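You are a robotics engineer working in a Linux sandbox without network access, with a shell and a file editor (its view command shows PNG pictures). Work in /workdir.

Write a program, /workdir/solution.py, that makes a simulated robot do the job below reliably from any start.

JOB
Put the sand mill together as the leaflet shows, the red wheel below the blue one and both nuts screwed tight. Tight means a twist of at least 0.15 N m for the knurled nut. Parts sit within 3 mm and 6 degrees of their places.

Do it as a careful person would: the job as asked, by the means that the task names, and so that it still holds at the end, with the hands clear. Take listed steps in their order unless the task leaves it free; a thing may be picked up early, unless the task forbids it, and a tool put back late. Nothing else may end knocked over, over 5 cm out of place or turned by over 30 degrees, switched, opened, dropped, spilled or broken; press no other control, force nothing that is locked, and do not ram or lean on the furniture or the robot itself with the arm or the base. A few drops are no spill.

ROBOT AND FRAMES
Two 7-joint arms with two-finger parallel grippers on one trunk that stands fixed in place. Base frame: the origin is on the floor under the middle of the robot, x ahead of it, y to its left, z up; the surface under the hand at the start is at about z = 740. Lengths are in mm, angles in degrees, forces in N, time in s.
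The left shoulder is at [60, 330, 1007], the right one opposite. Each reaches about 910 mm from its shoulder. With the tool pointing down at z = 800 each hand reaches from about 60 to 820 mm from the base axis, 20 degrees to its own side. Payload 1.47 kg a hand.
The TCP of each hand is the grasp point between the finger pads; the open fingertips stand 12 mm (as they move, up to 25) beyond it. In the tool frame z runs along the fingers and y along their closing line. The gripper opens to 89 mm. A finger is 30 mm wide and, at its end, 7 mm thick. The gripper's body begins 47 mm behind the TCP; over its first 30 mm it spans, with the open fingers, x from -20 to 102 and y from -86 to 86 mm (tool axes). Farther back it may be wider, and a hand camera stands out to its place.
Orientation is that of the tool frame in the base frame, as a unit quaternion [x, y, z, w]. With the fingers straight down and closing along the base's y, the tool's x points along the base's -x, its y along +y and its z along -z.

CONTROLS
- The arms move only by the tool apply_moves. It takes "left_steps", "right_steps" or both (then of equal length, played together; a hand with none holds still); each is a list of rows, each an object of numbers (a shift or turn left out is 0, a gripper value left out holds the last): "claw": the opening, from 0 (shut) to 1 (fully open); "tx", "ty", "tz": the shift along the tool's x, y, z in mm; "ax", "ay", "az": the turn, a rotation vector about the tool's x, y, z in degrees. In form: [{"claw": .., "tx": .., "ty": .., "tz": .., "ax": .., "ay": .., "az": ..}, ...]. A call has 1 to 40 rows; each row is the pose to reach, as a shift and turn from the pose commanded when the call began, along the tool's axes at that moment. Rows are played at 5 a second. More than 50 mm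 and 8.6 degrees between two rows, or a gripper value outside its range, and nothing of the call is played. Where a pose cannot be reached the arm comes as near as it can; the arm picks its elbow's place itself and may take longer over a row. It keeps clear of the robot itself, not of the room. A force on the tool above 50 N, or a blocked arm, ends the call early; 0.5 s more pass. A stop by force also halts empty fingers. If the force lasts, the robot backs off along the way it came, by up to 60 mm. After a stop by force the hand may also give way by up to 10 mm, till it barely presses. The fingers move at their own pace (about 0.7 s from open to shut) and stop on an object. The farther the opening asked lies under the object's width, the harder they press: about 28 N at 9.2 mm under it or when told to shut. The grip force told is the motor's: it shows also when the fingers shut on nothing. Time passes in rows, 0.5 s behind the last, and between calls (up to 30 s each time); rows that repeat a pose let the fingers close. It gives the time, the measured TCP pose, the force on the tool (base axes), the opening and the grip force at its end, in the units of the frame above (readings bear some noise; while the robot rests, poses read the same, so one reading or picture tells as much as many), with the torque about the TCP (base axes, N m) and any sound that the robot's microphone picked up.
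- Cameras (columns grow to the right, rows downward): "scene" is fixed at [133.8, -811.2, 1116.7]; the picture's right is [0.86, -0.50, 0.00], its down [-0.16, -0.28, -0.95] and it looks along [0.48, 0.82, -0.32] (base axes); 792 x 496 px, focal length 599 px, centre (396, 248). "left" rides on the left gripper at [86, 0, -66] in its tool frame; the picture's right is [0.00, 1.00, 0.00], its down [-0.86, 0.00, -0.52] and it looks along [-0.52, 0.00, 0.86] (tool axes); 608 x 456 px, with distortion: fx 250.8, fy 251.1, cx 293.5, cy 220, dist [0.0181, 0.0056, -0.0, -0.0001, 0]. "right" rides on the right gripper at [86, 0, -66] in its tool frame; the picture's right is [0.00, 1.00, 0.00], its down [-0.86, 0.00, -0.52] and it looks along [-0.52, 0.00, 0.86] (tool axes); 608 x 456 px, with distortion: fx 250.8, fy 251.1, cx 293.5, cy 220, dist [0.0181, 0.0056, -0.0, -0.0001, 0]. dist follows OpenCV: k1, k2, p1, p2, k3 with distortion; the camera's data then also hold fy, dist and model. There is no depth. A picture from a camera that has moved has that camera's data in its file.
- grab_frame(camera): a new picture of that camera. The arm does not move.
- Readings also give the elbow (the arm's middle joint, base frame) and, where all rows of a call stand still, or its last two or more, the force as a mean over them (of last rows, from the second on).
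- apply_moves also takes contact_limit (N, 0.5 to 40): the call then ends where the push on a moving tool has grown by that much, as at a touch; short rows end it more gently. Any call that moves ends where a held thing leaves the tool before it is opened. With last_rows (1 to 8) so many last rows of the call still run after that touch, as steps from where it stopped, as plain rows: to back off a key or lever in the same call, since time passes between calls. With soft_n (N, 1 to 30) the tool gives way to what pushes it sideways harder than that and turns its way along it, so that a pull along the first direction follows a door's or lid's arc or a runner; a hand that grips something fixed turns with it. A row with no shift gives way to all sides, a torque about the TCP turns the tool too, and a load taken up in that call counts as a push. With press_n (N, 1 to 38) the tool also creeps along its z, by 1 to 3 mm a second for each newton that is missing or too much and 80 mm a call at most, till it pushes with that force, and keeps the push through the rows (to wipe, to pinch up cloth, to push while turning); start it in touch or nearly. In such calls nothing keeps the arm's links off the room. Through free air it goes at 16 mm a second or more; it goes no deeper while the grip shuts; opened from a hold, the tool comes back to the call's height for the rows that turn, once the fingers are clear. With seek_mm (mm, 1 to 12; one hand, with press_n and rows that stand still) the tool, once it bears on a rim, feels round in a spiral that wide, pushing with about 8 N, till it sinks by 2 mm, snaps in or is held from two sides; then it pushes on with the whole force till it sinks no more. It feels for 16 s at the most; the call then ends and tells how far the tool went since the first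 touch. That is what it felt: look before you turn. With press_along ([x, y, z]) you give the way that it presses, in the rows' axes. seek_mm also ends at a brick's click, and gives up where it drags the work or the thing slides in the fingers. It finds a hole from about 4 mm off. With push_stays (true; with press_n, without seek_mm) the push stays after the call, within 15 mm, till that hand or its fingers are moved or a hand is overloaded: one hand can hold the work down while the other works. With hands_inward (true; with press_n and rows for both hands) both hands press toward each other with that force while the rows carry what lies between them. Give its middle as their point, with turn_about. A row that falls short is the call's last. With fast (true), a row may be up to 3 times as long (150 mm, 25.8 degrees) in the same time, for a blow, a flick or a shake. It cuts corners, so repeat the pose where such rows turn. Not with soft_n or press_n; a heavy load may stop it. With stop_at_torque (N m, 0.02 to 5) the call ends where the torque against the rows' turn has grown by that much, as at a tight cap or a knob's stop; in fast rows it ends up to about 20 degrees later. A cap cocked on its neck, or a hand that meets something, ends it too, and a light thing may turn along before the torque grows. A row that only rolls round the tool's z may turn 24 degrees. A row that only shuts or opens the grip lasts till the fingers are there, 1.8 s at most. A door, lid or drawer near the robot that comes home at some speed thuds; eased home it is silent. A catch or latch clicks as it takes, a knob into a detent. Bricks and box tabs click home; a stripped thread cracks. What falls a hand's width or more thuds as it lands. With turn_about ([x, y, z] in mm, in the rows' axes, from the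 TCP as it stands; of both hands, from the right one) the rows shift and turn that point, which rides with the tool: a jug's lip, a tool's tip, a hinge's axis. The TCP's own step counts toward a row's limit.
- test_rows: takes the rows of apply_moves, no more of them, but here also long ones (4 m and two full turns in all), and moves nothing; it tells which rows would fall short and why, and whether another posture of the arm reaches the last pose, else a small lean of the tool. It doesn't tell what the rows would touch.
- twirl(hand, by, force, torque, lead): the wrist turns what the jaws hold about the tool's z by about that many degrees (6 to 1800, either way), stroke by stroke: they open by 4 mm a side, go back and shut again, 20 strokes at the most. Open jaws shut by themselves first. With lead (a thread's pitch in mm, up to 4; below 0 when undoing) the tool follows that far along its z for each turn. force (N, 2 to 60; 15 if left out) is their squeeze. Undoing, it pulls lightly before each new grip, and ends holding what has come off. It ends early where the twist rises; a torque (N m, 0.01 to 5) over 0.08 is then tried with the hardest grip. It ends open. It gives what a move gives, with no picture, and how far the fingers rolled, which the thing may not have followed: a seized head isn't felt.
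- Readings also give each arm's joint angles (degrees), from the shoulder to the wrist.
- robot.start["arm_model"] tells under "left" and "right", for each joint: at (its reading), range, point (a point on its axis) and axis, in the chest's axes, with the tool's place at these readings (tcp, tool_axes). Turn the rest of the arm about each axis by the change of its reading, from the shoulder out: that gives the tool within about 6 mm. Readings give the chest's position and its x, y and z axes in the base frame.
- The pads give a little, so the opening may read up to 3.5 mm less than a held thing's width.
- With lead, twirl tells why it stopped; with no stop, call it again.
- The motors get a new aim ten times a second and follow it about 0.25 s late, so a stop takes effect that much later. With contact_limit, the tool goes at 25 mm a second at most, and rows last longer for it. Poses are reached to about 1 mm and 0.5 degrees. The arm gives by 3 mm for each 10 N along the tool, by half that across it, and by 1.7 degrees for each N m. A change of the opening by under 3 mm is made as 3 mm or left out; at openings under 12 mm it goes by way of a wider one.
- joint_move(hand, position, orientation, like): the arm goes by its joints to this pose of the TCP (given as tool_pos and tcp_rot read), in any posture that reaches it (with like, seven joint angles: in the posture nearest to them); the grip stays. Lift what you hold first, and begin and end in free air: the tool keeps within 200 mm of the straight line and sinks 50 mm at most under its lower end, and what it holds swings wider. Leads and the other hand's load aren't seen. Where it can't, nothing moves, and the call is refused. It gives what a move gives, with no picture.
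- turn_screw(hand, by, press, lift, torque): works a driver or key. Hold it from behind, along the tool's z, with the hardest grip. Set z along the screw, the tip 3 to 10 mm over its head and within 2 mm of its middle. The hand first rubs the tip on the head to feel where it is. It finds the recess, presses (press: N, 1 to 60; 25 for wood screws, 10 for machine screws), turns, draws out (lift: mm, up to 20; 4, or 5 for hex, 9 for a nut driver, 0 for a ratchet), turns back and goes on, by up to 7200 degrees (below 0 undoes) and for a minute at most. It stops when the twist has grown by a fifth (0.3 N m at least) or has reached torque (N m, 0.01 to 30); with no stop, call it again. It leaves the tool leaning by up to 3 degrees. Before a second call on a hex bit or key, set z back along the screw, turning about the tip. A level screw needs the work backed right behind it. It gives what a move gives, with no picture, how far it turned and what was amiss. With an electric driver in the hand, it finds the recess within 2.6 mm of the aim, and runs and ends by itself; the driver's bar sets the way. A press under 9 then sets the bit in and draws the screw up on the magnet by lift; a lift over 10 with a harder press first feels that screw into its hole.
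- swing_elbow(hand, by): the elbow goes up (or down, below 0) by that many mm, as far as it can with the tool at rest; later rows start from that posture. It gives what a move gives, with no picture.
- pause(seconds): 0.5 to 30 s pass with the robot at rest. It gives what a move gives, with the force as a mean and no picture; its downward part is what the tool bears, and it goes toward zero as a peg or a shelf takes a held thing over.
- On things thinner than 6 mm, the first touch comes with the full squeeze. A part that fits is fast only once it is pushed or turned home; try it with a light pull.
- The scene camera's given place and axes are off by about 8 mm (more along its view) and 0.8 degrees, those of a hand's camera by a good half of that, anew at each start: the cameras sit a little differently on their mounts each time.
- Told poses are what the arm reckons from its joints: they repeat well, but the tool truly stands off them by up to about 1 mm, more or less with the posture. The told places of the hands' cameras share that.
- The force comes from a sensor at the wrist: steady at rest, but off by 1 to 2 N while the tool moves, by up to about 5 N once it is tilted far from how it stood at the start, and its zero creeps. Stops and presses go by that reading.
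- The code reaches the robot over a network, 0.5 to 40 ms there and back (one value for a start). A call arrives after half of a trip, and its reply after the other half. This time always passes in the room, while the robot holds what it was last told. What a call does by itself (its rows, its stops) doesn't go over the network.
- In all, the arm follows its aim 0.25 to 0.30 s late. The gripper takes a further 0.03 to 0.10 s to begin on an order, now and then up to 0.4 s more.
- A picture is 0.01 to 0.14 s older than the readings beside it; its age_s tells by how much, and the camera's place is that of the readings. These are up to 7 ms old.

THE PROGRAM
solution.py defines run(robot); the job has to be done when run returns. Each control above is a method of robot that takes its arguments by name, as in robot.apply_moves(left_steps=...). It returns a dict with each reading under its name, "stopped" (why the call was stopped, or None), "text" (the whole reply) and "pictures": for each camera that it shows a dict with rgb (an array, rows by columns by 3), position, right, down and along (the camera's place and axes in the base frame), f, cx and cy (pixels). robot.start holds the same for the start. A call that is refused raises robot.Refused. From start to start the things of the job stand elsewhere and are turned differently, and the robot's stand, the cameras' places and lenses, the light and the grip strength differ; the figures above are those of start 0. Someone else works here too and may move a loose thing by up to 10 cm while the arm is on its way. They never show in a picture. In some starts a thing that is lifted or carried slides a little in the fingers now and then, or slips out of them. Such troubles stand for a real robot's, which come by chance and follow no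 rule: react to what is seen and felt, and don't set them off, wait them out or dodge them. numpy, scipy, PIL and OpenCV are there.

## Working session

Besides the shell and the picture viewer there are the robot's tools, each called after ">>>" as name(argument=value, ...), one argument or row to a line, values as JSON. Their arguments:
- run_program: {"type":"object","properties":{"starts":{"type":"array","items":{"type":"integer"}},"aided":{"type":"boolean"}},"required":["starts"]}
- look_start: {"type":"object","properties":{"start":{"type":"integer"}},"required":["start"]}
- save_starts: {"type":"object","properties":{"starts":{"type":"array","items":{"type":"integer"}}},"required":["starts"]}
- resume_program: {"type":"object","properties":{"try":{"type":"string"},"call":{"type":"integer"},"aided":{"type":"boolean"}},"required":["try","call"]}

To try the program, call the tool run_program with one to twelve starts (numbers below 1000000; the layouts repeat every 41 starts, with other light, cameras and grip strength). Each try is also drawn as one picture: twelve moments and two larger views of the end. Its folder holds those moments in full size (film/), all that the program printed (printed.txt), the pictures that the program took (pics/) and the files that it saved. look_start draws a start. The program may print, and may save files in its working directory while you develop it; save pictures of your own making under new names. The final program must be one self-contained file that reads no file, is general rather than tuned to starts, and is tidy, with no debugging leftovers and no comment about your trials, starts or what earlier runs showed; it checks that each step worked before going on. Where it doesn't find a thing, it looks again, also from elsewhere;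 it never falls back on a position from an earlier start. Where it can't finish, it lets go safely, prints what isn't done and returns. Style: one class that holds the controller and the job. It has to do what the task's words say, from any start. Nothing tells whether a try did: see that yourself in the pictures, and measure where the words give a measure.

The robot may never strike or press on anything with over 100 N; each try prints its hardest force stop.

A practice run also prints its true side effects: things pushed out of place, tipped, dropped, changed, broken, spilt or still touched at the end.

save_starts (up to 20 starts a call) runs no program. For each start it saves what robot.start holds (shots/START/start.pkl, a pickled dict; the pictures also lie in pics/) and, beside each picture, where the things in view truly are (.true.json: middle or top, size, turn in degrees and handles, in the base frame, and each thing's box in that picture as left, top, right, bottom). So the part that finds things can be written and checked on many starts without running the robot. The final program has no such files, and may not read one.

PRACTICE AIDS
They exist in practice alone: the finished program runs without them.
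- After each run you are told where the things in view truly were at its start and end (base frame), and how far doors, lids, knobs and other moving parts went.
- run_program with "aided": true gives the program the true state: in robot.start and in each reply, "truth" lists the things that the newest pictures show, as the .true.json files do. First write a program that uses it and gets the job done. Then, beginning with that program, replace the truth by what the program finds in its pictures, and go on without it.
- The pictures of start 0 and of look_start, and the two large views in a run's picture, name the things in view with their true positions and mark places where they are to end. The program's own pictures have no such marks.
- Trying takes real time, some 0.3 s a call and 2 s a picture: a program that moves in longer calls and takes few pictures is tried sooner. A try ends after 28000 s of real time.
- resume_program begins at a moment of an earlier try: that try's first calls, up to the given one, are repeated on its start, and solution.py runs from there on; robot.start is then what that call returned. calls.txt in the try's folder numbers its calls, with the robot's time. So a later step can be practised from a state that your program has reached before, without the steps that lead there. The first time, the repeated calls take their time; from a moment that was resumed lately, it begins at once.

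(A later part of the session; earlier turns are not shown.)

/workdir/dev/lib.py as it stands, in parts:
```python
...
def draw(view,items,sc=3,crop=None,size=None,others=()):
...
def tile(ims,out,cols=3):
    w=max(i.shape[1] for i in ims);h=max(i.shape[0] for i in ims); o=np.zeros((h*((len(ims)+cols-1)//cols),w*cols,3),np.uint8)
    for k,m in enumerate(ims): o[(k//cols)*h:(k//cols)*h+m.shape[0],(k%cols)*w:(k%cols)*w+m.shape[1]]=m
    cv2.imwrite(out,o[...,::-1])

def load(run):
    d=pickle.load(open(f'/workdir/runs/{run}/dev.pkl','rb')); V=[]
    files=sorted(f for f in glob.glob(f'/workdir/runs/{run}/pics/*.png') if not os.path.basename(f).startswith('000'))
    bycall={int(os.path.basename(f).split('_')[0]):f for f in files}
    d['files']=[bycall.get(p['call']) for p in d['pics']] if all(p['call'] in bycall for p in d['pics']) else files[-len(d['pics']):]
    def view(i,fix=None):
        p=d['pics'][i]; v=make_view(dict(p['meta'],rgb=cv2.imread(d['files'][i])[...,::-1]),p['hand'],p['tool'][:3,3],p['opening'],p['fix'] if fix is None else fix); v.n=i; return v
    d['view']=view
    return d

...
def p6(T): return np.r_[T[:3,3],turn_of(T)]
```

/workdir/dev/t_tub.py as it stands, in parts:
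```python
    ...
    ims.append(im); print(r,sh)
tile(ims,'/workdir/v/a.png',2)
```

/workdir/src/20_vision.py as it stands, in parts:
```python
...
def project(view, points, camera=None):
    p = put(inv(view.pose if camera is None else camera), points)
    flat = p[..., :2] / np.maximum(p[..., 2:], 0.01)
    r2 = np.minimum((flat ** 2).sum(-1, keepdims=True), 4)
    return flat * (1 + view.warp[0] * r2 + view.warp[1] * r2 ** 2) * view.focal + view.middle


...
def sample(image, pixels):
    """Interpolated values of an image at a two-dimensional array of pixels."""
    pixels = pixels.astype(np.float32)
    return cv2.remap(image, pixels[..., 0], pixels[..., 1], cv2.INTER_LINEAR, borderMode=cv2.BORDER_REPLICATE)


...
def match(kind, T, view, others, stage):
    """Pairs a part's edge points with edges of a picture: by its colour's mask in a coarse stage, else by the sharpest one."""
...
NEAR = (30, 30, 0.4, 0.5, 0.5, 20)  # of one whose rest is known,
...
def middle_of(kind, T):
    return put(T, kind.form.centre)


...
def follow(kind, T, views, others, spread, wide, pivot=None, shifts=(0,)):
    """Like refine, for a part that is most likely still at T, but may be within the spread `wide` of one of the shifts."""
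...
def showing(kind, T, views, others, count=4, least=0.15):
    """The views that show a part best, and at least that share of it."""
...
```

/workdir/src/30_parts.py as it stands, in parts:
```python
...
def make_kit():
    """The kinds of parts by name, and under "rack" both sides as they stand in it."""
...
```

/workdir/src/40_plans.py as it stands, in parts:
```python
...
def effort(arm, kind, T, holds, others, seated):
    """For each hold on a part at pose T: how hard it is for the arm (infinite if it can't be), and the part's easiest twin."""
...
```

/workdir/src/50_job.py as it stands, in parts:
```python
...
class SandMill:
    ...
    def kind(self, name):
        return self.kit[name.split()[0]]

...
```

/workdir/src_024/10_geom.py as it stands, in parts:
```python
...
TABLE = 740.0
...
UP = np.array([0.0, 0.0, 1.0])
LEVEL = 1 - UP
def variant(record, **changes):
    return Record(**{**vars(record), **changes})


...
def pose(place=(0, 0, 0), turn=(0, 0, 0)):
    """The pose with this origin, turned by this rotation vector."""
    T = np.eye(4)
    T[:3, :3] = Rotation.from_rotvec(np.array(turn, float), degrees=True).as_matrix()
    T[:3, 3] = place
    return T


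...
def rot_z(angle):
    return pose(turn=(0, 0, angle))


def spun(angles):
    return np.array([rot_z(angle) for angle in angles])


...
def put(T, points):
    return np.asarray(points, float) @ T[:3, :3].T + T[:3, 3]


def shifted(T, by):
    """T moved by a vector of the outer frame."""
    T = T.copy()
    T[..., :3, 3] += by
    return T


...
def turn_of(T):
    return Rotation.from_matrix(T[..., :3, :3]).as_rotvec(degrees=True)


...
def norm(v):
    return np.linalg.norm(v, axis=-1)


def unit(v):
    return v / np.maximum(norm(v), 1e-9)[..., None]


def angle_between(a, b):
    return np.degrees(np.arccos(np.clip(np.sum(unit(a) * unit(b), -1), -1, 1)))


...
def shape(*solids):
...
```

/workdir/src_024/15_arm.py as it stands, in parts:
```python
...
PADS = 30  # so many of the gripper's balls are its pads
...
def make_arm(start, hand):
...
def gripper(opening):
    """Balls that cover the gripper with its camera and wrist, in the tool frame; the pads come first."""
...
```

```bash
cd /workdir && grep -hE "^found nut" runs/02[0-7]*/log.txt | cut -c1-100 | awk '{print}' | head -100 | sed 's/  */ /g' | cut -c1-70 | paste - - | head -50; grep -n "adjust" runs/027_start21/log.txt | cut -c1-200
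```

```text
found nut 1 [ 507.51 -165.85 740. -0. 0. -1.49] 1.0	found nut 2 [ 558.96 -203.96 740. -0. -0. -0.66] 1.0
found nut 1 [467.89 -75.61 740. 0. 0. -1.57] 1.0	found nut 2 [547.19 -30.59 740. -0. 0. -1.79] 0.97
found nut 1 [ 501.88 -191.05 740. -0. 0. 3.75] 1.0	found nut 2 [663.9 131.64 740. 0. 0. 2.35] 0.99
found nut 1 [ 452.27 -142.99 740. 0. 0. 1.57] 0.87	found nut 2 [ 734.66 -204.71 740. -0. 0. 7.46] 0.84
found nut 1 [756.89 7.57 740. 0. 0. -0.92] 1.0	found nut 2 [691.55 122.49 740. 0. 0. 3.95] 1.0
found nut 1 [ 491.28 -264.8 740. -0. 0. -0.96] 1.0	found nut 2 [695.74 -56.39 740. -0. 0. -2.8 ] 1.0
found nut 1 [467.72 -75.6 740. 0. 0. -3.13] 1.0	found nut 2 [547.12 -30.63 740. 0. 0. 0.18] 0.92
found nut 1 [ 684.96 -270.63 740. -0. 0. 2.04] 0.98	found nut 2 [ 739.04 -167.58 740. 0. 0. 5.97] 0.91
found nut 1 [ 342.35 -465.52 740. 0. -0. -2.06] 1.0	found nut 2 [ 342.27 -465.47 740. 0. -0. 0.24] 1.0
found nut 1 [ 501.76 -191.5 740. -0. -0. 2.46] 1.0	found nut 2 [663.96 131.3 740. 0. 0. 2.04] 1.0
found nut 1 [790.48 26.3 740. 0. -0. 0.85] 0.94	found nut 2 [577.12 -6.45 740. 0. -0. -0.49] 0.88
found nut 1 [ 629.09 -480.49 740. 0. 0. -0.49] 1.0	found nut 2 [ 856.07 -250.93 737.69 0.65 2.02 0.89] 0.88
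found nut 1 [ 323.82 -236.74 740. -0. 0. 1.16] 1.0	found nut 2 [ 323.85 -236.51 740. 0. 0. 0.52] 1.0
found nut 1 [ 534.89 -125.32 740. -0. 0. -5.82] 0.96	found nut 2 [ 691.51 -122.03 740. -0. 0. 2.84] 0.96
found nut 1 [ 658.78 -401.4 740. 0. 0. 0.81] 1.0	found nut 2 [ 658.91 -401.43 740. 0. 0. -0.77] 1.0
found nut 1 [693.36 -75.28 740. -0. 0. 0.04] 1.0	found nut 2 [475.66 -29.75 740. -0. 0. -7.81] 1.0
found nut 1 [695.5 -56.67 740. -0. 0. 1.4 ] 1.0	found nut 2 [ 490.74 -264.4 740. 0. 0. 0.8 ] 1.0
found nut 1 [790.53 25.86 740. 0. -0. -5.49] 1.0	found nut 2 [576.75 -6.9 740. -0. -0. -4.23] 0.9
found nut 1 [786.51 23.37 740. 0. 0. 1.19] 1.0	found nut 2 [518.9 60.43 740. 0. -0. -0.11] 1.0
found nut 1 [ 322. -238.52 740. -0. 0. -2.27] 1.0	found nut 2 [394.72 -21.01 738.7 0.91 0.04 -3.48] 0.97
found nut 1 [759.33 -18.41 740. 0. 0. -3.05] 1.0	found nut 2 [ 448.71 -418.19 740. -0. 0. 6.24] 0.95
found nut 1 [747.8 77.04 740. -0. 0. -5.49] 1.0	found nut 2 [ 682.04 -119.4 740. 0. 0. 5.78] 0.98
found nut 1 [ 341.68 -465.03 740. -0. 0. -6.06] 1.0	found nut 2 [421.05 -8.02 740. 0. -0. -1.71] 0.99
found nut 1 [ 686.16 -111.99 740. 0. 0. -0.95] 1.0	found nut 2 [ 664.1 -171.48 740. 0. 0. -0.79] 1.0
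found nut 1 [ 521.69 -440.18 740. 0. 0. -3.1 ] 1.0	found nut 2 [ 684.19 -352.43 740. -0. 0. -3.26] 0.96
found nut 1 [791.27 7.53 740. -0. 0. -1.2 ] 1.0	found nut 2 [496.58 -48.82 740. -0. 0. -0.1 ] 0.99
found nut 1 [ 322.26 -238.58 740. -0. 0. -0.75] 1.0	found nut 2 [395.21 -21.14 738.76 0.76 0.38 -2.48] 0.96
found nut 1 [787.29 83.76 740. 0. 0. -6.4 ] 1.0	found nut 2 [767.01 -2.33 740. -0. 0. -0.28] 1.0
found nut 1 [ 691.47 -122.58 740. -0. 0. 3.36] 1.0	found nut 2 [ 534.6 -126.09 740. -0. 0. -1.55] 1.0
found nut 1 [ 415.57 -371.86 740. 0. 0. 5.8 ] 1.0	found nut 2 [ 658.66 -401.15 740. 0. 0. -4.57] 1.0
found nut 1 [ 448.37 -417.67 740. 0. 0. -0.02] 1.0	found nut 2 [759.74 -18.57 740. 0. 0. 6.15] 1.0
found nut 1 [ 621.88 -319.2 740. 0. 0. 1.87] 1.0	found nut 2 [ 425.81 -207.53 740. -0. 0. -4.23] 1.0
found nut 1 [562.39 -58.06 740. -0. 0. -1.73] 0.99	found nut 2 [ 373.73 -120.87 740. 0. 0. -3.88] 0.91
found nut 1 [ 644.65 -365.57 740. 0. 0. 0.17] 1.0	found nut 2 [ 688.61 -106.05 740. -0. 0. 1.2 ] 0.99
found nut 1 [ 652.89 -338.12 740. 0. 0. -1.5 ] 1.0	found nut 2 [ 378.6 -198.39 740. -0. -0. -4.87] 0.89
found nut 1 [740.93 54.22 740. -0. -0. 1.3 ] 0.96	found nut 2 [725.7 -9.71 740. -0. -0. -0.54] 0.94
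found nut 1 [ 324.18 -239.35 740. -0. -0. -0.78] 1.0	found nut 2 [395.51 -20.02 740. 0. -0. -2.94] 0.68
found nut 1 [767.06 -2.22 740. 0. 0. 0.41] 1.0	found nut 2 [787.31 83.98 740. -0. 0. 0.14] 1.0
found nut 1 [ 534.73 -126.12 740. -0. 0. -0.29] 1.0	found nut 2 [ 691.39 -122.25 740. -0. 0. 1.77] 0.98
found nut 1 [ 415.24 -372.12 740. 0. 0. -4.41] 1.0	found nut 2 [ 658.21 -401.59 740. 0. -0. 4. ] 1.0
found nut 1 [ 622.17 -318.42 740. -0. 0. 0.82] 0.95	found nut 2 [ 425.8 -207.14 740. -0. 0. 1.46] 0.93
found nut 1 [ 658.42 -401.39 740. 0. 0. 3.03] 1.0	found nut 2 [ 415.51 -372.09 740. 0. 0. -10.2 ] 0.98
found nut 1 [ 425.89 -208.06 740. -0. 0. -0.78] 1.0	found nut 2 [ 621.94 -319.68 740. -0. 0. 3.85] 1.0
found nut 1 [ 534.59 -126.3 740. -0. 0. -0.49] 1.0	found nut 2 [ 691.67 -122.74 740. -0. 0. -0.3 ] 1.0
found nut 1 [ 658.47 -401.31 740. 0. 0. -0.54] 1.0	found nut 2 [ 415.39 -372.06 740. 0. 0. -1.85] 1.0
found nut 1 [ 675.62 -324.29 740. 0. 0. 1.43] 1.0	found nut 2 [ 462.68 -521.83 740. 0. 0. -0.71] 1.0
found nut 1 [ 610.02 -196.33 740. 0. 0. 1.87] 0.99	found nut 2 [ 487.28 -380.42 740. -0. -0. 4.42] 0.91
found nut 2 [ 469.66 -369.91 740. 0. -0. 0.95] 0.9	found nut 2 [ 467.1 -367.71 740. -0. -0. 2.94] 0.83
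found nut 2 [ 456.37 -356.36 753. -10.28 179.71 0. ] 0.85	found nut 1 [ 351.95 -211.02 740. -0. 0. -3.81] 1.0
found nut 2 [ 480.58 -126.99 740. 0. 0. -0.61] 0.97	found nut 1 [ 402.24 -154.45 740. -0. 0. 0.1 ] 0.98
26:adjust left [-1.47 -0.19 -5.51  0.33 -0.16  0.33] [] 0.95
27:adjust right [ -0.12  -0.78 -11.29   0.75   0.15  -0.28] [] 0.96
32:adjust left [-1.82 -0.65 -5.33  0.06 -0.04  0.26] [array([556.19,  75.57, 762.  ,   0.  ,  -0.  , -59.35])] 0.91
33:adjust right [ -0.43  -1.59 -11.01   0.32   0.29  -0.28] [array([555.91,  73.48, 762.  ,   0.  ,  -0.  , -59.59])] 0.96
38:adjust left [-1.75 -0.66 -5.36  0.05 -0.05  0.3 ] [array([556.17,  75.58, 762.  ,   0.  ,  -0.  , -59.38])] 0.89
39:adjust right [ -0.41  -1.59 -11.02   0.32   0.29  -0.26] [array([555.97,  73.5 , 762.  ,   0.  ,  -0.  , -59.6 ])] 0.91
119:adjust right [ -0.51  -1.55 -11.06   0.32   0.32  -0.28] [array([555.91,  73.84, 762.  ,   0.  ,  -0.  , -59.62])] 0.95
129:adjust left [-1.69 -0.59 -5.35  0.06 -0.07  0.28] [array([556.03,  75.36, 762.  ,   0.  ,  -0.  , -59.39])] 0.93
```

```bash
cd /workdir && cat > dev/t_nut.py <<'E'
"""t_nut.py RUN name [call]: crops of the views that show a part best, raw"""
from lib import *
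kit=make_kit(); d=load(sys.argv[1]); name=sys.argv[2].replace('_',' '); call=int(sys.argv[3]) if len(sys.argv)>3 else 40
call=min(c for c in d['snap'] if c>=call); s=d['snap'][call]; kind=kit[name.split()[0]]; T=s['poses'][name]
lo=int(sys.argv[4]) if len(sys.argv)>4 else 0
V=[d['view'](i,s['fix'][p['hand']]) for i,p in enumerate(d['pics']) if lo<=p['call']<=call]
near=showing(kind,T,V,[],6); ims=[]
print(p6(T),[(v.n,round(norm(v.pose[:3,3]-T[:3,3]))) for v in near])
for raw in (1,0):
  for v in near:
    c=project(v,middle_of(kind,T)); r=1.6*kind.form.radius*250/norm(middle_of(kind,T)-v.pose[:3,3])
    v2=variant(v,rgb=255*(np.clip(v.rgb,0,255)/255)**0.6)
    ims.append(draw(v2,[] if raw else [(kind.form,T)],crop=np.r_[c-r,c+r],size=200))
tile(ims,'/workdir/v/a.png',len(near))
E
python dev/t_nut.py 027_start21 nut_1 40
```

```text
[ 635.14  -73.53  753.      6.97 -179.87   -0.  ] [(15, 256), (11, 281), (13, 344), (8, 414), (3, 435), (7, 451)]
```

View /workdir/v/a.png

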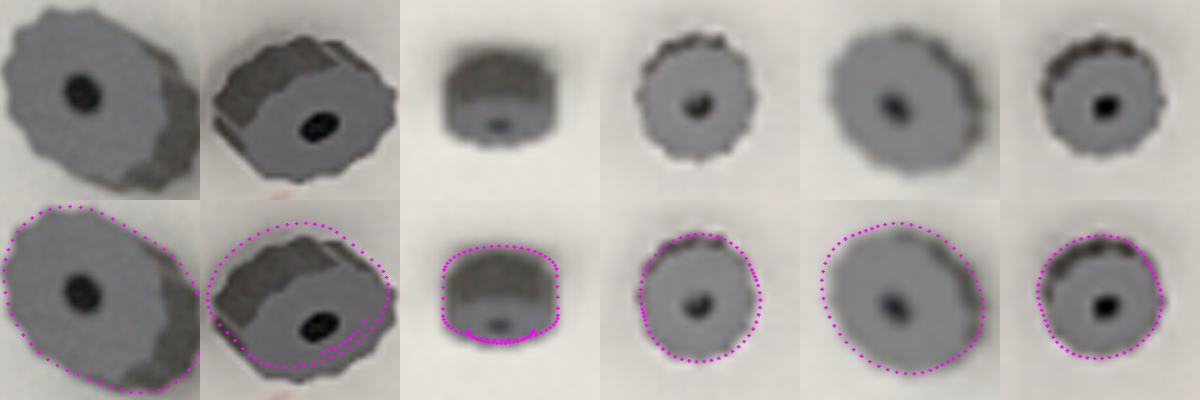

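```bash
cd /workdir && for s in 17 19 20 25 26 28; do echo == $s; grep -nE "^found nut|^rough nut|^close nut|^plan nut|SETBACK.*nut|DROP nut|shove" runs/027_start$s/log.txt | sed 's/  */ /g' | cut -c1-110 | head -14; done
```

```text
== 17
101:found nut 1 [ 675.62 -324.29 740. 0. 0. 1.43] 1.0
109:found nut 2 [ 462.68 -521.83 740. 0. 0. -0.71] 1.0
675:plan nut 1 right 6.62 [ 675.86 -324.09 766.44 -165.36 71.02 0.1 ] [430.02 -76.6 963.87 179.92 5.24 -0. ] T
690:plan nut 1 right 5.11 [ 674.65 -322.96 802.45 -73.07 -164.36 -0.17] [ 429.36 -76.27 963.77 -18.28 -179.02 
692:DROP nut 1
696:SETBACK the nut 1 has slipped out of the fingers
738:found nut 1 [ 610.02 -196.33 740. 0. 0. 1.87] 0.99
739:plan nut 1 right 7.29 [ 610.02 -196.33 766.87 -178.05 -26.41 0. ] [429.87 -76.66 963.87 179.93 5.02 -0. ] 
753:plan nut 1 right 5.59 [ 610.16 -196.35 802.87 -142.43 109.99 0.01] [429.64 -76.72 963.91 179.93 5.02 -0.05
793:plan nut 2 right 6.88 [ 462.98 -522.29 765.63 178.43 -23.52 -0.06] [512.82 -71.84 963.87 179.92 5.25 -0. ]
807:plan nut 2 right 5.11 [ 461.9 -521.88 801.64 179.98 -2.11 -0.06] [ 513.33 -71.74 963.77 -179.92 -5.25 -0.0
809:DROP nut 2
812:SETBACK the nut 2 has slipped out of the fingers
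850:found nut 2 [ 487.28 -380.42 740. -0. -0. 4.42] 0.91
== 19
100:found nut 1 [ 351.95 -211.02 740. -0. 0. -3.81] 1.0
111:found nut 2 [ 480.58 -126.99 740. 0. 0. -0.61] 0.97
743:plan nut 1 left 6.49 [ 352.31 -211.17 766.85 159.12 -84.06 0.08] [546.66 9.06 963.87 102.31 148.1 -0. ] Tr
759:plan nut 1 left 5.08 [ 352.62 -211.26 802.85 160.87 -80.65 0.09] [546.67 9. 963.9 102.31 148.09 -0.01] Tru
761:DROP nut 1
764:SETBACK the nut 1 has slipped out of the fingers
809:found nut 1 [ 402.24 -154.45 740. -0. 0. 0.1 ] 0.98
810:plan nut 1 right 8.6 [ 402.24 -154.45 766.87 68.74 166.36 -0. ] [ 546.4 8.07 963.87 -147.93 102.54 0. ] Tr
816:SETBACK the nut 1 isn't where it was
849:shove nut 1 right [ 22.5 -38.97 0. ] [ 405.32 -168.35 770.28 -93.65 -111.6 -34.08]
857:SETBACK no hand could bring the nut 1 to its place
899:found nut 1 [ 401.42 -153.22 753. 2.57 179.98 -0. ] 0.85
900:shove nut 1 right [ 31.82 -31.82 0. ] [ 415.87 -147.67 771.6 160.56 28.31 -58.44]
908:SETBACK no hand could bring the nut 1 to its place
== 20
101:found nut 1 [731.17 -23.75 740. -0. 0. 4.03] 1.0
110:found nut 2 [562.2 210.65 740. -0. 0. 1.28] 1.0
615:shove bridge right [ 31.82 -31.82 0. ] [ 651.12 -184.62 781.05 -169.14 61.56 0. ]
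708:plan nut 1 right 12.4 [ 730.9 -24.54 770.17 -154.57 -69.88 -27.12] [ 430. 188.9 770.5 -116.4 -116.4 -20.53
723:plan nut 1 right 11.45 [ 729.49 -23.74 806.16 -171.83 -28.45 -30.12] [ 441.08 -51.66 770.31 -81.07 -140.42
734:plan nut 1 right 6.48 [440. -50. 766.87 173.87 46.59 -0. ] [537.51 50.67 963.87 141.17 111.67 -0. ] True
748:plan nut 1 right 5.08 [441.01 -49.52 802.87 49.17 173.14 0.03] [ 537.44 50.89 963.92 -111.67 141.17 0.02] 
751:DROP nut 1
755:SETBACK the nut 1 has slipped out of the fingers
797:found nut 1 [513.43 -6.58 753. -3.48 179.97 0. ] 0.82
798:plan nut 1 right 9.62 [ 513.7 -13.55 770.19 -98.61 -102.5 -40.85] [423.96 193.49 770.19 151.23 -40.52 62.6
799:SETBACK no hand could bring the nut 1 to its place
832:plan nut 1 left 9.06 [ 511.58 -13.21 769.94 -114.91 -88.93 -47.57] [ 433.49 196.04 770.19 69.18 -119.82 28
833:SETBACK no hand could bring the nut 1 to its place
== 25
103:found nut 1 [ 612.45 -340.13 740. -0. 0. -6.2 ] 1.0
112:found nut 2 [701.25 -44.94 740. -0. 0. 5.02] 0.99
731:plan nut 1 right 6.42 [ 612.63 -339.62 767.05 175.49 39.94 -0.13] [ 610.66 -94.42 963.87 -180. 0.65 0. ] T
746:plan nut 1 right 5.09 [ 613.44 -339.64 803.05 81.69 -160.36 0.01] [ 610.71 -94.34 963.89 -179.99 0.65 0.04
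748:DROP nut 1
752:SETBACK the nut 1 has slipped out of the fingers
794:found nut 1 [ 632.31 -216.28 753. -6.11 179.9 -0. ] 0.85
795:plan nut 1 left 8.95 [ 625.35 -216.76 770.19 -164.84 -5.6 -68.28] [ 375.07 -134.93 770.19 -140.78 -58.31 -
796:SETBACK no hand could bring the nut 1 to its place
829:plan nut 1 left 9.4 [ 625.44 -216.73 770.17 -164.97 -5.15 -68.31] [ 384.93 -35.07 770.19 52.38 -126.46 21.
830:SETBACK no hand could bring the nut 1 to its place
863:plan nut 1 left 10.82 [ 625.28 -217.15 770.29 -164.43 -7.02 -68.08] [ 363.96 -223.49 770.19 -151.23 -40.52
864:SETBACK no hand could bring the nut 1 to its place
897:plan nut 1 left 9.56 [ 625.43 -216.83 770.27 -164.71 -6.03 -68.19] [ 363.96 -223.49 770.19 -151.23 -40.52 
== 26
103:found nut 1 [ 634.98 -384.23 740. 0. 0. 7.49] 1.0
112:found nut 2 [ 392.31 -289.44 740. 0. -0. 2.77] 0.98
722:plan nut 1 right 6.27 [ 635.78 -383.37 767.53 84.42 -158.92 0.05] [ 468.36 29.28 963.87 -125.7 128.84 0. ]
734:SETBACK the nut 1 isn't between the pads
774:found nut 1 [ 657.71 -328.74 740. -0. 0. -1.71] 1.0
775:plan nut 1 right 7.15 [ 657.71 -328.74 766.87 179.98 -2.68 -0. ] [ 467.57 27.94 963.87 -125.27 129.26 0. ]
788:plan nut 1 right 5.75 [ 656.77 -329.49 802.86 -179.95 4.06 -0.01] [ 467.54 27.82 963.91 -125.25 129.24 0.0
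790:DROP nut 1
793:SETBACK the nut 1 has slipped out of the fingers
834:found nut 1 [ 669.47 -186.15 753. -8.94 -179.78 -0. ] 0.84
835:plan nut 1 right 10.52 [ 666.6 -179.79 770.19 123.81 -79.93 51.28] [ 601.81 -116.74 770.19 -85.39 -111.28 
836:SETBACK no hand could bring the nut 1 to its place
869:plan nut 1 right 11.75 [ 666.42 -180.06 770.25 126.99 -76.4 52.59] [ 610. -196.98 770.19 -100.84 -100.84 -
870:SETBACK no hand could bring the nut 1 to its place
== 28
102:found nut 1 [ 445.42 -374.49 740. 0. -0. -1.58] 1.0
112:found nut 2 [ 321.09 -112.22 740. 0. -0. -0.68] 0.91
686:plan nut 1 right 6.41 [ 445.81 -374.74 767.1 -179.57 -11.68 0.02] [435.38 110.12 963.87 176.9 33.27 -0. ] 
700:plan nut 1 right 5.08 [ 446.63 -374.39 803.09 -179.59 -11.44 -0. ] [435.45 110.13 963.92 176.9 33.26 -0.01
703:DROP nut 1
707:SETBACK the nut 1 has slipped out of the fingers
749:found nut 1 [504.81 -19.79 753. -0.11 180. -0. ] 0.85
750:plan nut 1 right 9.62 [ 509.75 -24.71 770.19 -52.31 -126.49 -21.67] [313.96 13.49 770.19 151.23 -40.52 62.
751:SETBACK no hand could bring the nut 1 to its place
784:plan nut 1 right 8.93 [ 508.24 -25.8 769.9 -69.23 -119.79 -28.66] [313.96 13.49 770.19 151.23 -40.52 62.64
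785:SETBACK no hand could bring the nut 1 to its place
818:plan nut 1 left 10.05 [ 501.21 -25.69 769.71 -128.6 -74.52 -53.22] [ 313.96 6.51 770.19 -151.23 -40.52 -62
819:SETBACK no hand could bring the nut 1 to its place
852:plan nut 1 right 10.43 [ 508.06 -25.69 769.84 -68.26 -120.23 -28.23] [295.07 104.93 770.19 140.78 -58.31 5
```

```bash
cd /workdir && grep -nE "^  #[0-9]+ look|^found nut" runs/027_start25/log.txt | sed -n '/^75[0-9]/,/^80[0-9]/p' | cut -c1-40 | tr '\n' ';' ; echo; python - <<'E'
import pickle
d=pickle.load(open('runs/027_start25/dev.pkl','rb'))
for c in sorted(d['snap']):
    T=d['snap'][c]['poses'].get('nut 1')
    if T is not None and T[2,2]<0: print(c); break
E
```

```text
756:  #369 look left v110 view-aim [ 0.3;758:  #371 look left v111 view-aim [ 0.5;760:  #373 look left v112 view-aim [-0.2;762:  #375 look left v113 view-aim [-0.7;764:  #377 look left v114 view-aim [0.  ;767:  #380 look right v115 view-aim [0.2;769:  #382 look right v116 view-aim [ 0.;771:  #384 look right v117 view-aim [0.4;773:  #386 look right v118 view-aim [ 0.;775:  #388 look right v119 view-aim [-0.;794:found nut 1 [ 632.31 -216.28  753.  ;800:  #392 look left v120 view-aim [-0.2;
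390
```

```bash
cd /workdir && python dev/t_nut.py 027_start25 nut_1 390 365; cp v/a.png v/b.png; python dev/t_nut.py 027_start26 nut_1 425 385; python - <<'E'
import cv2,numpy as np
a,b=cv2.imread('v/a.png'),cv2.imread('v/b.png'); w=max(a.shape[1],b.shape[1])
p=lambda x:np.pad(x,((0,0),(0,w-x.shape[1]),(0,0)))
cv2.imwrite('v/a.png',np.vstack([p(b),p(a)]))
E
```

```text
[ 632.31 -216.28  753.     -6.11  179.9    -0.  ] [(117, 388), (118, 418), (116, 473), (119, 486), (113, 497), (115, 531)]
[ 669.47 -186.15  753.     -8.94 -179.78   -0.  ] [(112, 199), (111, 210), (120, 408), (121, 426), (116, 492), (110, 510)]
```

View /workdir/v/a.png

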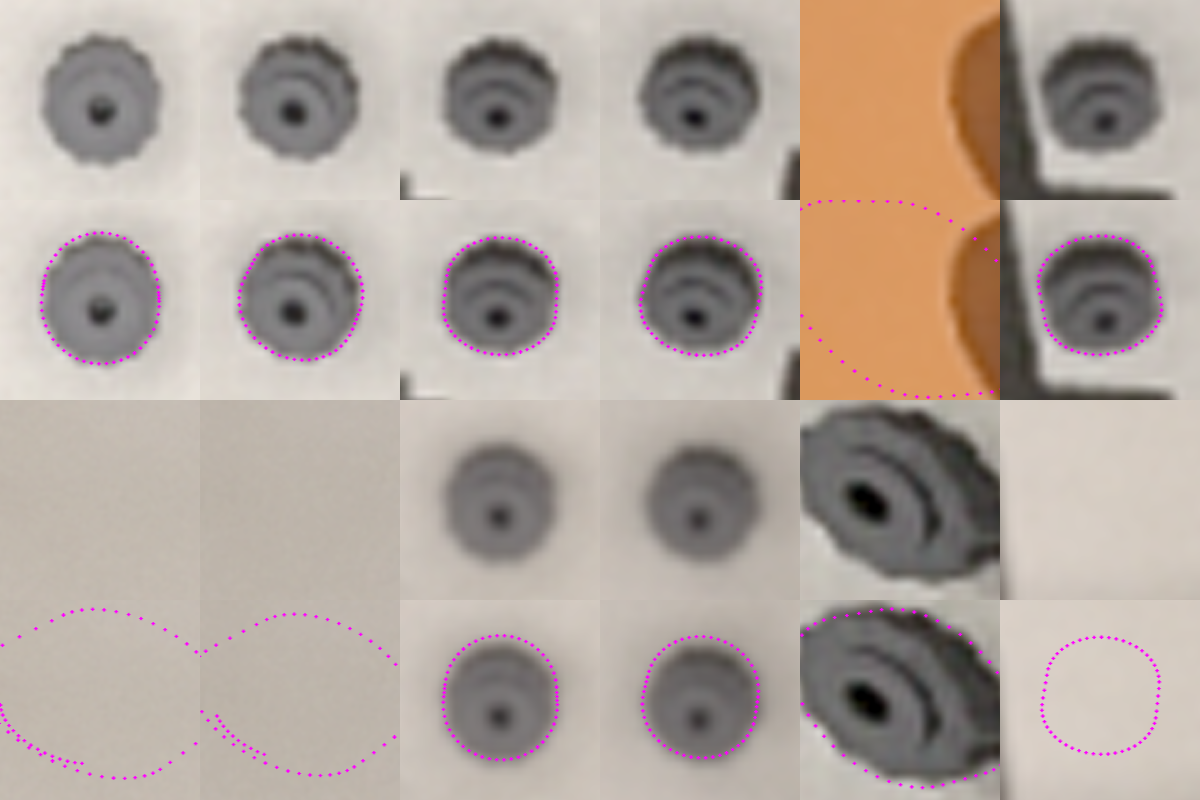

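```bash
cd /workdir && cat > dev/t_flip.py <<'E'
from lib import *
kit=make_kit(); d=load('027_start25'); 
for name in sys.argv[1:]:
  kind=kit[name]
  arm=make_arm(d['start'],'right')
  for rest in kind.rests:
    best_=np.full(len(kind.holds),np.inf)
    for yaw in range(0,360,40):
        T=shifted(rot_z(yaw)@rest,(470,-100,TABLE)); best_=np.minimum(best_,effort(arm,kind,T,kind.holds,[],False)[0])
    print(name,np.round(turn_of(rest)),best_.round(1))
    low=[]
    for h in kind.holds:
        tools=shifted(rest,(0,0,0))@kind.twins@h.tool; tilt=angle_between(tools[:,:3,2],-UP); k=tilt.argmin(); b=gripper(h.open)
        z=put(tools[k],b[:,:3])[:,2]-b[:,3]; low.append(f"{tilt[k]:.0f}:{z[:PADS].min():.1f}/{z[PADS:].min():.0f}")
    print('    ',' '.join(low))
E
python dev/t_flip.py nut funnel sieve tub
```

```text
nut [0. 0. 0.] [1.4 0.9 0.9 0.9 0.9 1.4 1.4 inf 2.2 inf 3.6 inf inf inf inf]
     0:2.5/17 10:3.0/17 10:3.0/17 20:3.5/17 20:3.5/17 32:3.7/16 32:3.7/16 45:3.8/-3 45:3.8/14 60:3.5/-37 60:3.5/11 135:-21.5/-247 135:-21.5/-247 120:-22.7/-190 120:-22.7/-190
nut [ 0. 90.  0.] [inf inf inf inf inf inf inf inf inf inf inf inf inf inf inf]
     90:-2.6/-47 80:-5.6/-29 80:-5.6/-87 70:-7.9/-10 70:-7.9/-70 58:-9.2/-1 58:-9.2/-45 45:-7.0/4 45:-7.0/-14 30:-3.4/9 30:-3.4/9 45:-7.0/4 45:-7.0/-14 30:-3.4/9 30:-3.4/9
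nut [  0. 180.   0.] [inf inf inf inf inf inf inf inf inf inf inf inf 2.2 inf 3.6]
     180:-7.0/-320 170:-11.4/-318 170:-11.4/-318 160:-15.2/-308 160:-15.2/-308 148:-18.8/-285 148:-18.8/-285 135:-21.5/-247 135:-21.5/-247 120:-22.7/-190 120:-22.7/-190 45:3.8/-3 45:3.8/14 60:3.5/-37 60:3.5/11
funnel [0. 0. 0.] [0.4 0.4 0.4 0.7 0.7 1.2 1.2 2.  2.  3.6 3.3 inf inf inf inf]
     0:45.8/60 10:46.4/60 10:46.4/60 20:46.7/60 20:46.7/60 32:46.9/59 32:46.9/59 45:46.8/37 45:46.8/57 60:46.2/4 60:46.2/54 135:26.6/-196 135:26.6/-196 120:25.6/-140 120:25.6/-140
funnel [ 0. 69.  0.] [4.5 3.3 inf 2.4 inf 1.5 1.5 0.8 0.8 0.4 0.4 4.3 inf 2.5 inf]
     69:11.7/10 59:10.8/18 59:10.8/-29 49:10.3/20 49:10.3/-8 37:10.9/23 37:10.9/18 24:14.6/28 24:14.6/28 9:19.3/33 9:19.3/33 66:4.2/8 66:4.2/-51 51:6.6/16 51:6.6/-16
funnel [  0. 180.   0.] [inf inf inf inf inf inf inf inf inf inf inf inf 2.2 inf 3.6]
     180:-1.3/-310 170:-5.7/-308 170:-5.7/-308 160:-9.5/-298 160:-9.5/-298 148:-13.0/-275 148:-13.0/-275 135:-15.4/-238 135:-15.4/-238 120:-16.4/-182 120:-16.4/-182 45:4.8/-5 45:4.8/15 60:4.2/-38 60:4.2/12
sieve [0. 0. 0.] [0.3 0.4 0.4 0.6 0.6 1.2 1.1 inf inf inf inf]
     0:12.0/26 10:12.5/27 10:12.5/27 20:12.9/27 20:12.9/27 32:13.0/26 32:13.0/26 135:-14.6/-236 135:-14.6/-236 120:-15.5/-181 120:-15.5/-181
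sieve [ 0. 68.  0.] [4.2 3.1 inf 2.2 inf 1.4 1.4 4.4 inf 2.6 inf]
     68:15.1/15 58:14.3/22 58:14.3/-24 48:13.9/24 48:13.9/-3 36:14.6/27 36:14.6/23 67:4.8/7 67:4.8/-52 52:7.2/16 52:7.2/-18
sieve [  0. 180.   0.] [inf inf inf inf inf inf inf inf 2.2 inf 3.6]
     180:-8.5/-316 170:-12.9/-315 170:-12.9/-315 160:-16.6/-304 160:-16.6/-304 148:-20.1/-281 148:-20.1/-281 45:4.9/-6 45:4.9/15 60:4.3/-38 60:4.3/12
tub [0. 0. 0.] [0.6 0.7 0.7 0.9 0.9 1.4 1.4 2.6 2.2 inf 3.6 inf inf inf inf]
     0:11.8/26 10:12.3/26 10:12.3/26 20:12.7/26 20:12.7/26 32:12.8/25 32:12.8/25 45:12.7/3 45:12.7/23 60:12.2/-30 60:12.2/20 135:-13.4/-236 135:-13.4/-236 120:-14.3/-180 120:-14.3/-180
tub [ 0. 90.  0.] [inf inf inf 5.  inf 3.5 inf 2.2 inf 1.3 1.3 2.2 inf 1.3 1.3]
     90:12.0/-32 80:9.3/-15 80:9.3/-73 70:7.1/3 70:7.1/-56 58:6.1/14 58:6.1/-32 45:8.5/19 45:8.5/-1 30:12.3/25 30:12.3/25 45:8.5/19 45:8.5/-1 30:12.3/25 30:12.3/25
tub [  0. 180.   0.] [inf inf inf inf inf inf inf inf inf inf inf 2.6 2.2 inf 3.6]
     180:0.1/-309 170:-4.3/-307 170:-4.3/-307 160:-8.0/-297 160:-8.0/-297 148:-11.5/-274 148:-11.5/-274 135:-14.0/-237 135:-14.0/-237 120:-14.9/-181 120:-14.9/-181 45:12.1/2 45:12.1/23 60:11.6/-31 60:11.6/19
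```

```bash
cd /workdir && sed -n '809,816p;845,858p' runs/027_start19/log.txt | sed 's/  */ /g' | cut -c1-150; c=$(sed -n '809,816p' runs/027_start19/log.txt | grep look | sed 's/.*#\([0-9]*\).*/\1/'); S=500 python dev/ov.py 027_start19 $c $c:nut_1:60
```

```text
found nut 1 [ 402.24 -154.45 740. -0. 0. 0.1 ] 0.98
plan nut 1 right 8.6 [ 402.24 -154.45 766.87 68.74 166.36 -0. ] [ 546.4 8.07 963.87 -147.93 102.54 0. ] True
 #404 761.0s cpu134 apply_moves r n2 pos[420.0, -130.1, 1070.1] q[28, -13, 0, 114, 0, 79, -151] F[0.0, 0.4, 0.3] M[-0.03, -0.02, -0.04] w34.7/0.1 miss
 #405 762.7s cpu135 joint_move r n0 pos[402.1, -153.8, 822.2] q[25, -1, 3, 146, 0, 36, -108] F[0.0, 0.5, 0.5] M[-0.05, -0.02, -0.03] w34.7/0.1 miss[-0
 #406 look right v120 view-aim [-0.14 0.65 0.33] [-0.24 -0.13 -0.01]
 follow 0.0 0.0 [0. 0. 0.]
 sight [0. 0. 0.] [0. 0. 0.] 0.0
SETBACK the nut 1 isn't where it was
review bridge 4 0.92 0.92
review blue wheel 1 0.81 0.49
review red wheel 1 0.88 0.88
review tub 1 0.55 0.31
shove nut 1 right [ 22.5 -38.97 0. ] [ 405.32 -168.35 770.28 -93.65 -111.6 -34.08]
 #430 817.9s cpu151 apply_moves r n2 pos[419.7, -130.0, 1069.7] q[29, -13, 0, 114, 0, 79, -151] F[-0.2, 0.5, 0.6] M[-0.05, -0.04, -0.03] w0.0/22.5 mis
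 #431 819.8s cpu151 joint_move r n0 pos[405.3, -168.3, 810.0] q[7, 6, 1, 144, 58, 50, -139] F[-0.5, 0.7, 0.7] M[-0.13, -0.1, -0.05] w0.0/22.2 miss[-0.
 #432 824.0s cpu151 apply_moves r n23 {'contact_limit': 3} pos[405.7, -168.5, 778.1] q[6, 11, 1, 144, 62, 47, -145] F[-0.4, 0.7, 1.1] M[-0.16, -0.09, 
 TEXT ["stopped in row 18 (right hand): the force on the tool changed by as much as was asked; the commanded pose now lies on the row's line, as far a
 #433 827.8s cpu151 apply_moves r n16 {'press_n': 3, 'press_along': [-0.6441319307569628, -0.0022691481889838827, 0.7649110449887646]} pos[427.9, -207
 #434 829.1s cpu151 apply_moves r n4 pos[427.2, -207.6, 808.5] q[3, 9, -2, 140, 53, 53, -141] F[-0.4, 0.6, 0.7] M[-0.12, -0.09, -0.05] w0.0/22.1 miss[
 #435 830.7s cpu151 apply_moves r n2 pos[427.4, -207.6, 808.4] q[3, 9, -2, 140, 53, 53, -141] F[-0.5, 0.7, 0.7] M[-0.12, -0.1, -0.06] w88.8/0.2 miss[-
SETBACK no hand could bring the nut 1 to its place
 #436 831.7s cpu151 pause l n0 {'seconds': 0.5} pos[299.7, 499.9, 1089.9] q[-36, -36, 1, 128, 0, 87, 94] F[-0.5, 0.4, -0.3] M[-0.05, -0.08, 0.01] w14.
```

View /workdir/v/a.png

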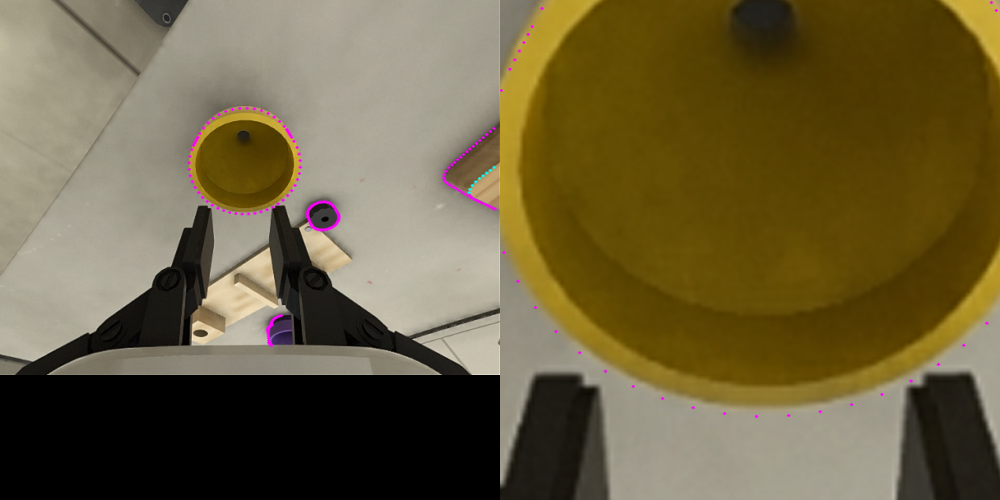

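```bash
cd /workdir && sed -n '836,846p' runs/027_start19/log.txt | sed 's/  */ /g' | cut -c1-120; cat > dev/t_collar.py <<'E'
"""collar test on every look at a flat nut before a grasp"""
from lib import *
import re
kit=make_kit(); kind=kit['nut']; ims=[]
def collar(T,view):
    top=put(T,(0,0,13 if T[2,2]>0 else 3)); toward=unit((view.pose[:3,3]-top)*LEVEL)
    ways=spun(range(-40,41,10))[:,:3,:3]@toward
    g=lambda r,z: sample(view.rgb,project(view,top+r*ways+z*UP)[None]).mean()
    return [g(7.2,1.5)/g(10,0),g(12.4,-5)/g(10,0),angle_between(view.pose[:3,3]-top,UP),norm(view.pose[:3,3]-top)]
R=[]
for run in sorted(os.listdir('/workdir/runs')):
    if not re.match(sys.argv[1],run): continue
    try: d=load(run)
    except Exception as e: continue
    for i,p in enumerate(d['pics']):
        for name in ('nut 1','nut 2'):
            T=p['poses'].get(name)
            if T is None or name in p['seated'] or abs(T[2,2])<0.95 or p['held'] or not 30<p['opening']<40 or norm((p['tool']-T)[:3,3])>95: continue
            v=d['view'](i); T,share=follow(kind,T,[v],[],NEAR,NEAR)
            if share>0.55:
                r=collar(T,v); R.append((run,p['call'],T[2,2],*r))
                c=project(v,middle_of(kind,T)); ims.append(draw(variant(v,rgb=255*(np.clip(v.rgb,0,255)/255)**0.6),[],crop=np.r_[c-30,c+30],size=120))
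o=np.argsort([r[3] for r in R])
print(len(R))
for k in list(o[:10])+list(o[-3:]): print(R[k][:2],np.round(R[k][2:],2))
print('side ratio',np.percentile([r[4] for r in R],(0,10,50,90,100)))
tile([ims[k] for k in o[:20]],'/workdir/v/a.png',10)
E
python dev/t_collar.py '02[1-7]'
```

```text
 #426 799.5s cpu135 joint_move r n0 pos[589.6, -110.4, 1070.2] q[22, 20, 1, 74, 0, 86, -137] F[-0.1, 0.3, 0.5] M[-0.03, 
 #427 look right v129 view-aim [-0.4 -0.4 0.2] [-0. 0. -0.2]
 #428 801.2s cpu135 joint_move r n0 pos[419.2, -130.0, 1069.6] q[29, -13, 0, 114, 0, 79, -151] F[-0.1, 0.3, 0.6] M[-0.03
 #429 look right v130 view-aim [-0.8 0. -0.4] [-0.29 -0.04 -0.09]
 mill [ 0.06 0.01 -0.13 0.03 0. 0.02] 0.89
review sieve 4 0.98 0.98
review funnel 4 0.96 0.96
review nut 2 4 0.96 0.96
review nut 1 4 0.91 0.91
review bridge 4 0.92 0.92
review blue wheel 1 0.81 0.49
69
('022_start3', 300) [  1.     0.96   0.7   34.12 164.65]
('022_start3', 355) [  1.     0.96   0.52  32.89 163.17]
('022_start13', 221) [  1.     0.96   0.92  22.06 165.69]
('024_start6', 178) [  1.     0.96   1.23  13.7  163.25]
('024_start6', 216) [  1.     0.96   1.2   13.35 165.25]
('023_start14', 197) [  1.     0.97   0.91  21.64 169.49]
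('021_start1', 182) [  1.     0.97   1.2   12.65 164.1 ]
('023_start29', 213) [  1.     0.97   0.83  22.38 159.27]
('023_start40', 242) [  1.     0.97   0.67  34.09 152.81]
('022_start3', 223) [  1.     0.98   1.14   1.84 172.18]
('024_start10', 216) [  1.     1.03   0.7   34.03 151.58]
('024_start15', 211) [  1.     1.04   0.8   33.   163.93]
('022_start3', 281) [  1.     1.06   0.5   62.53 168.48]
side ratio [0.42 0.55 0.75 1.   1.27]
```

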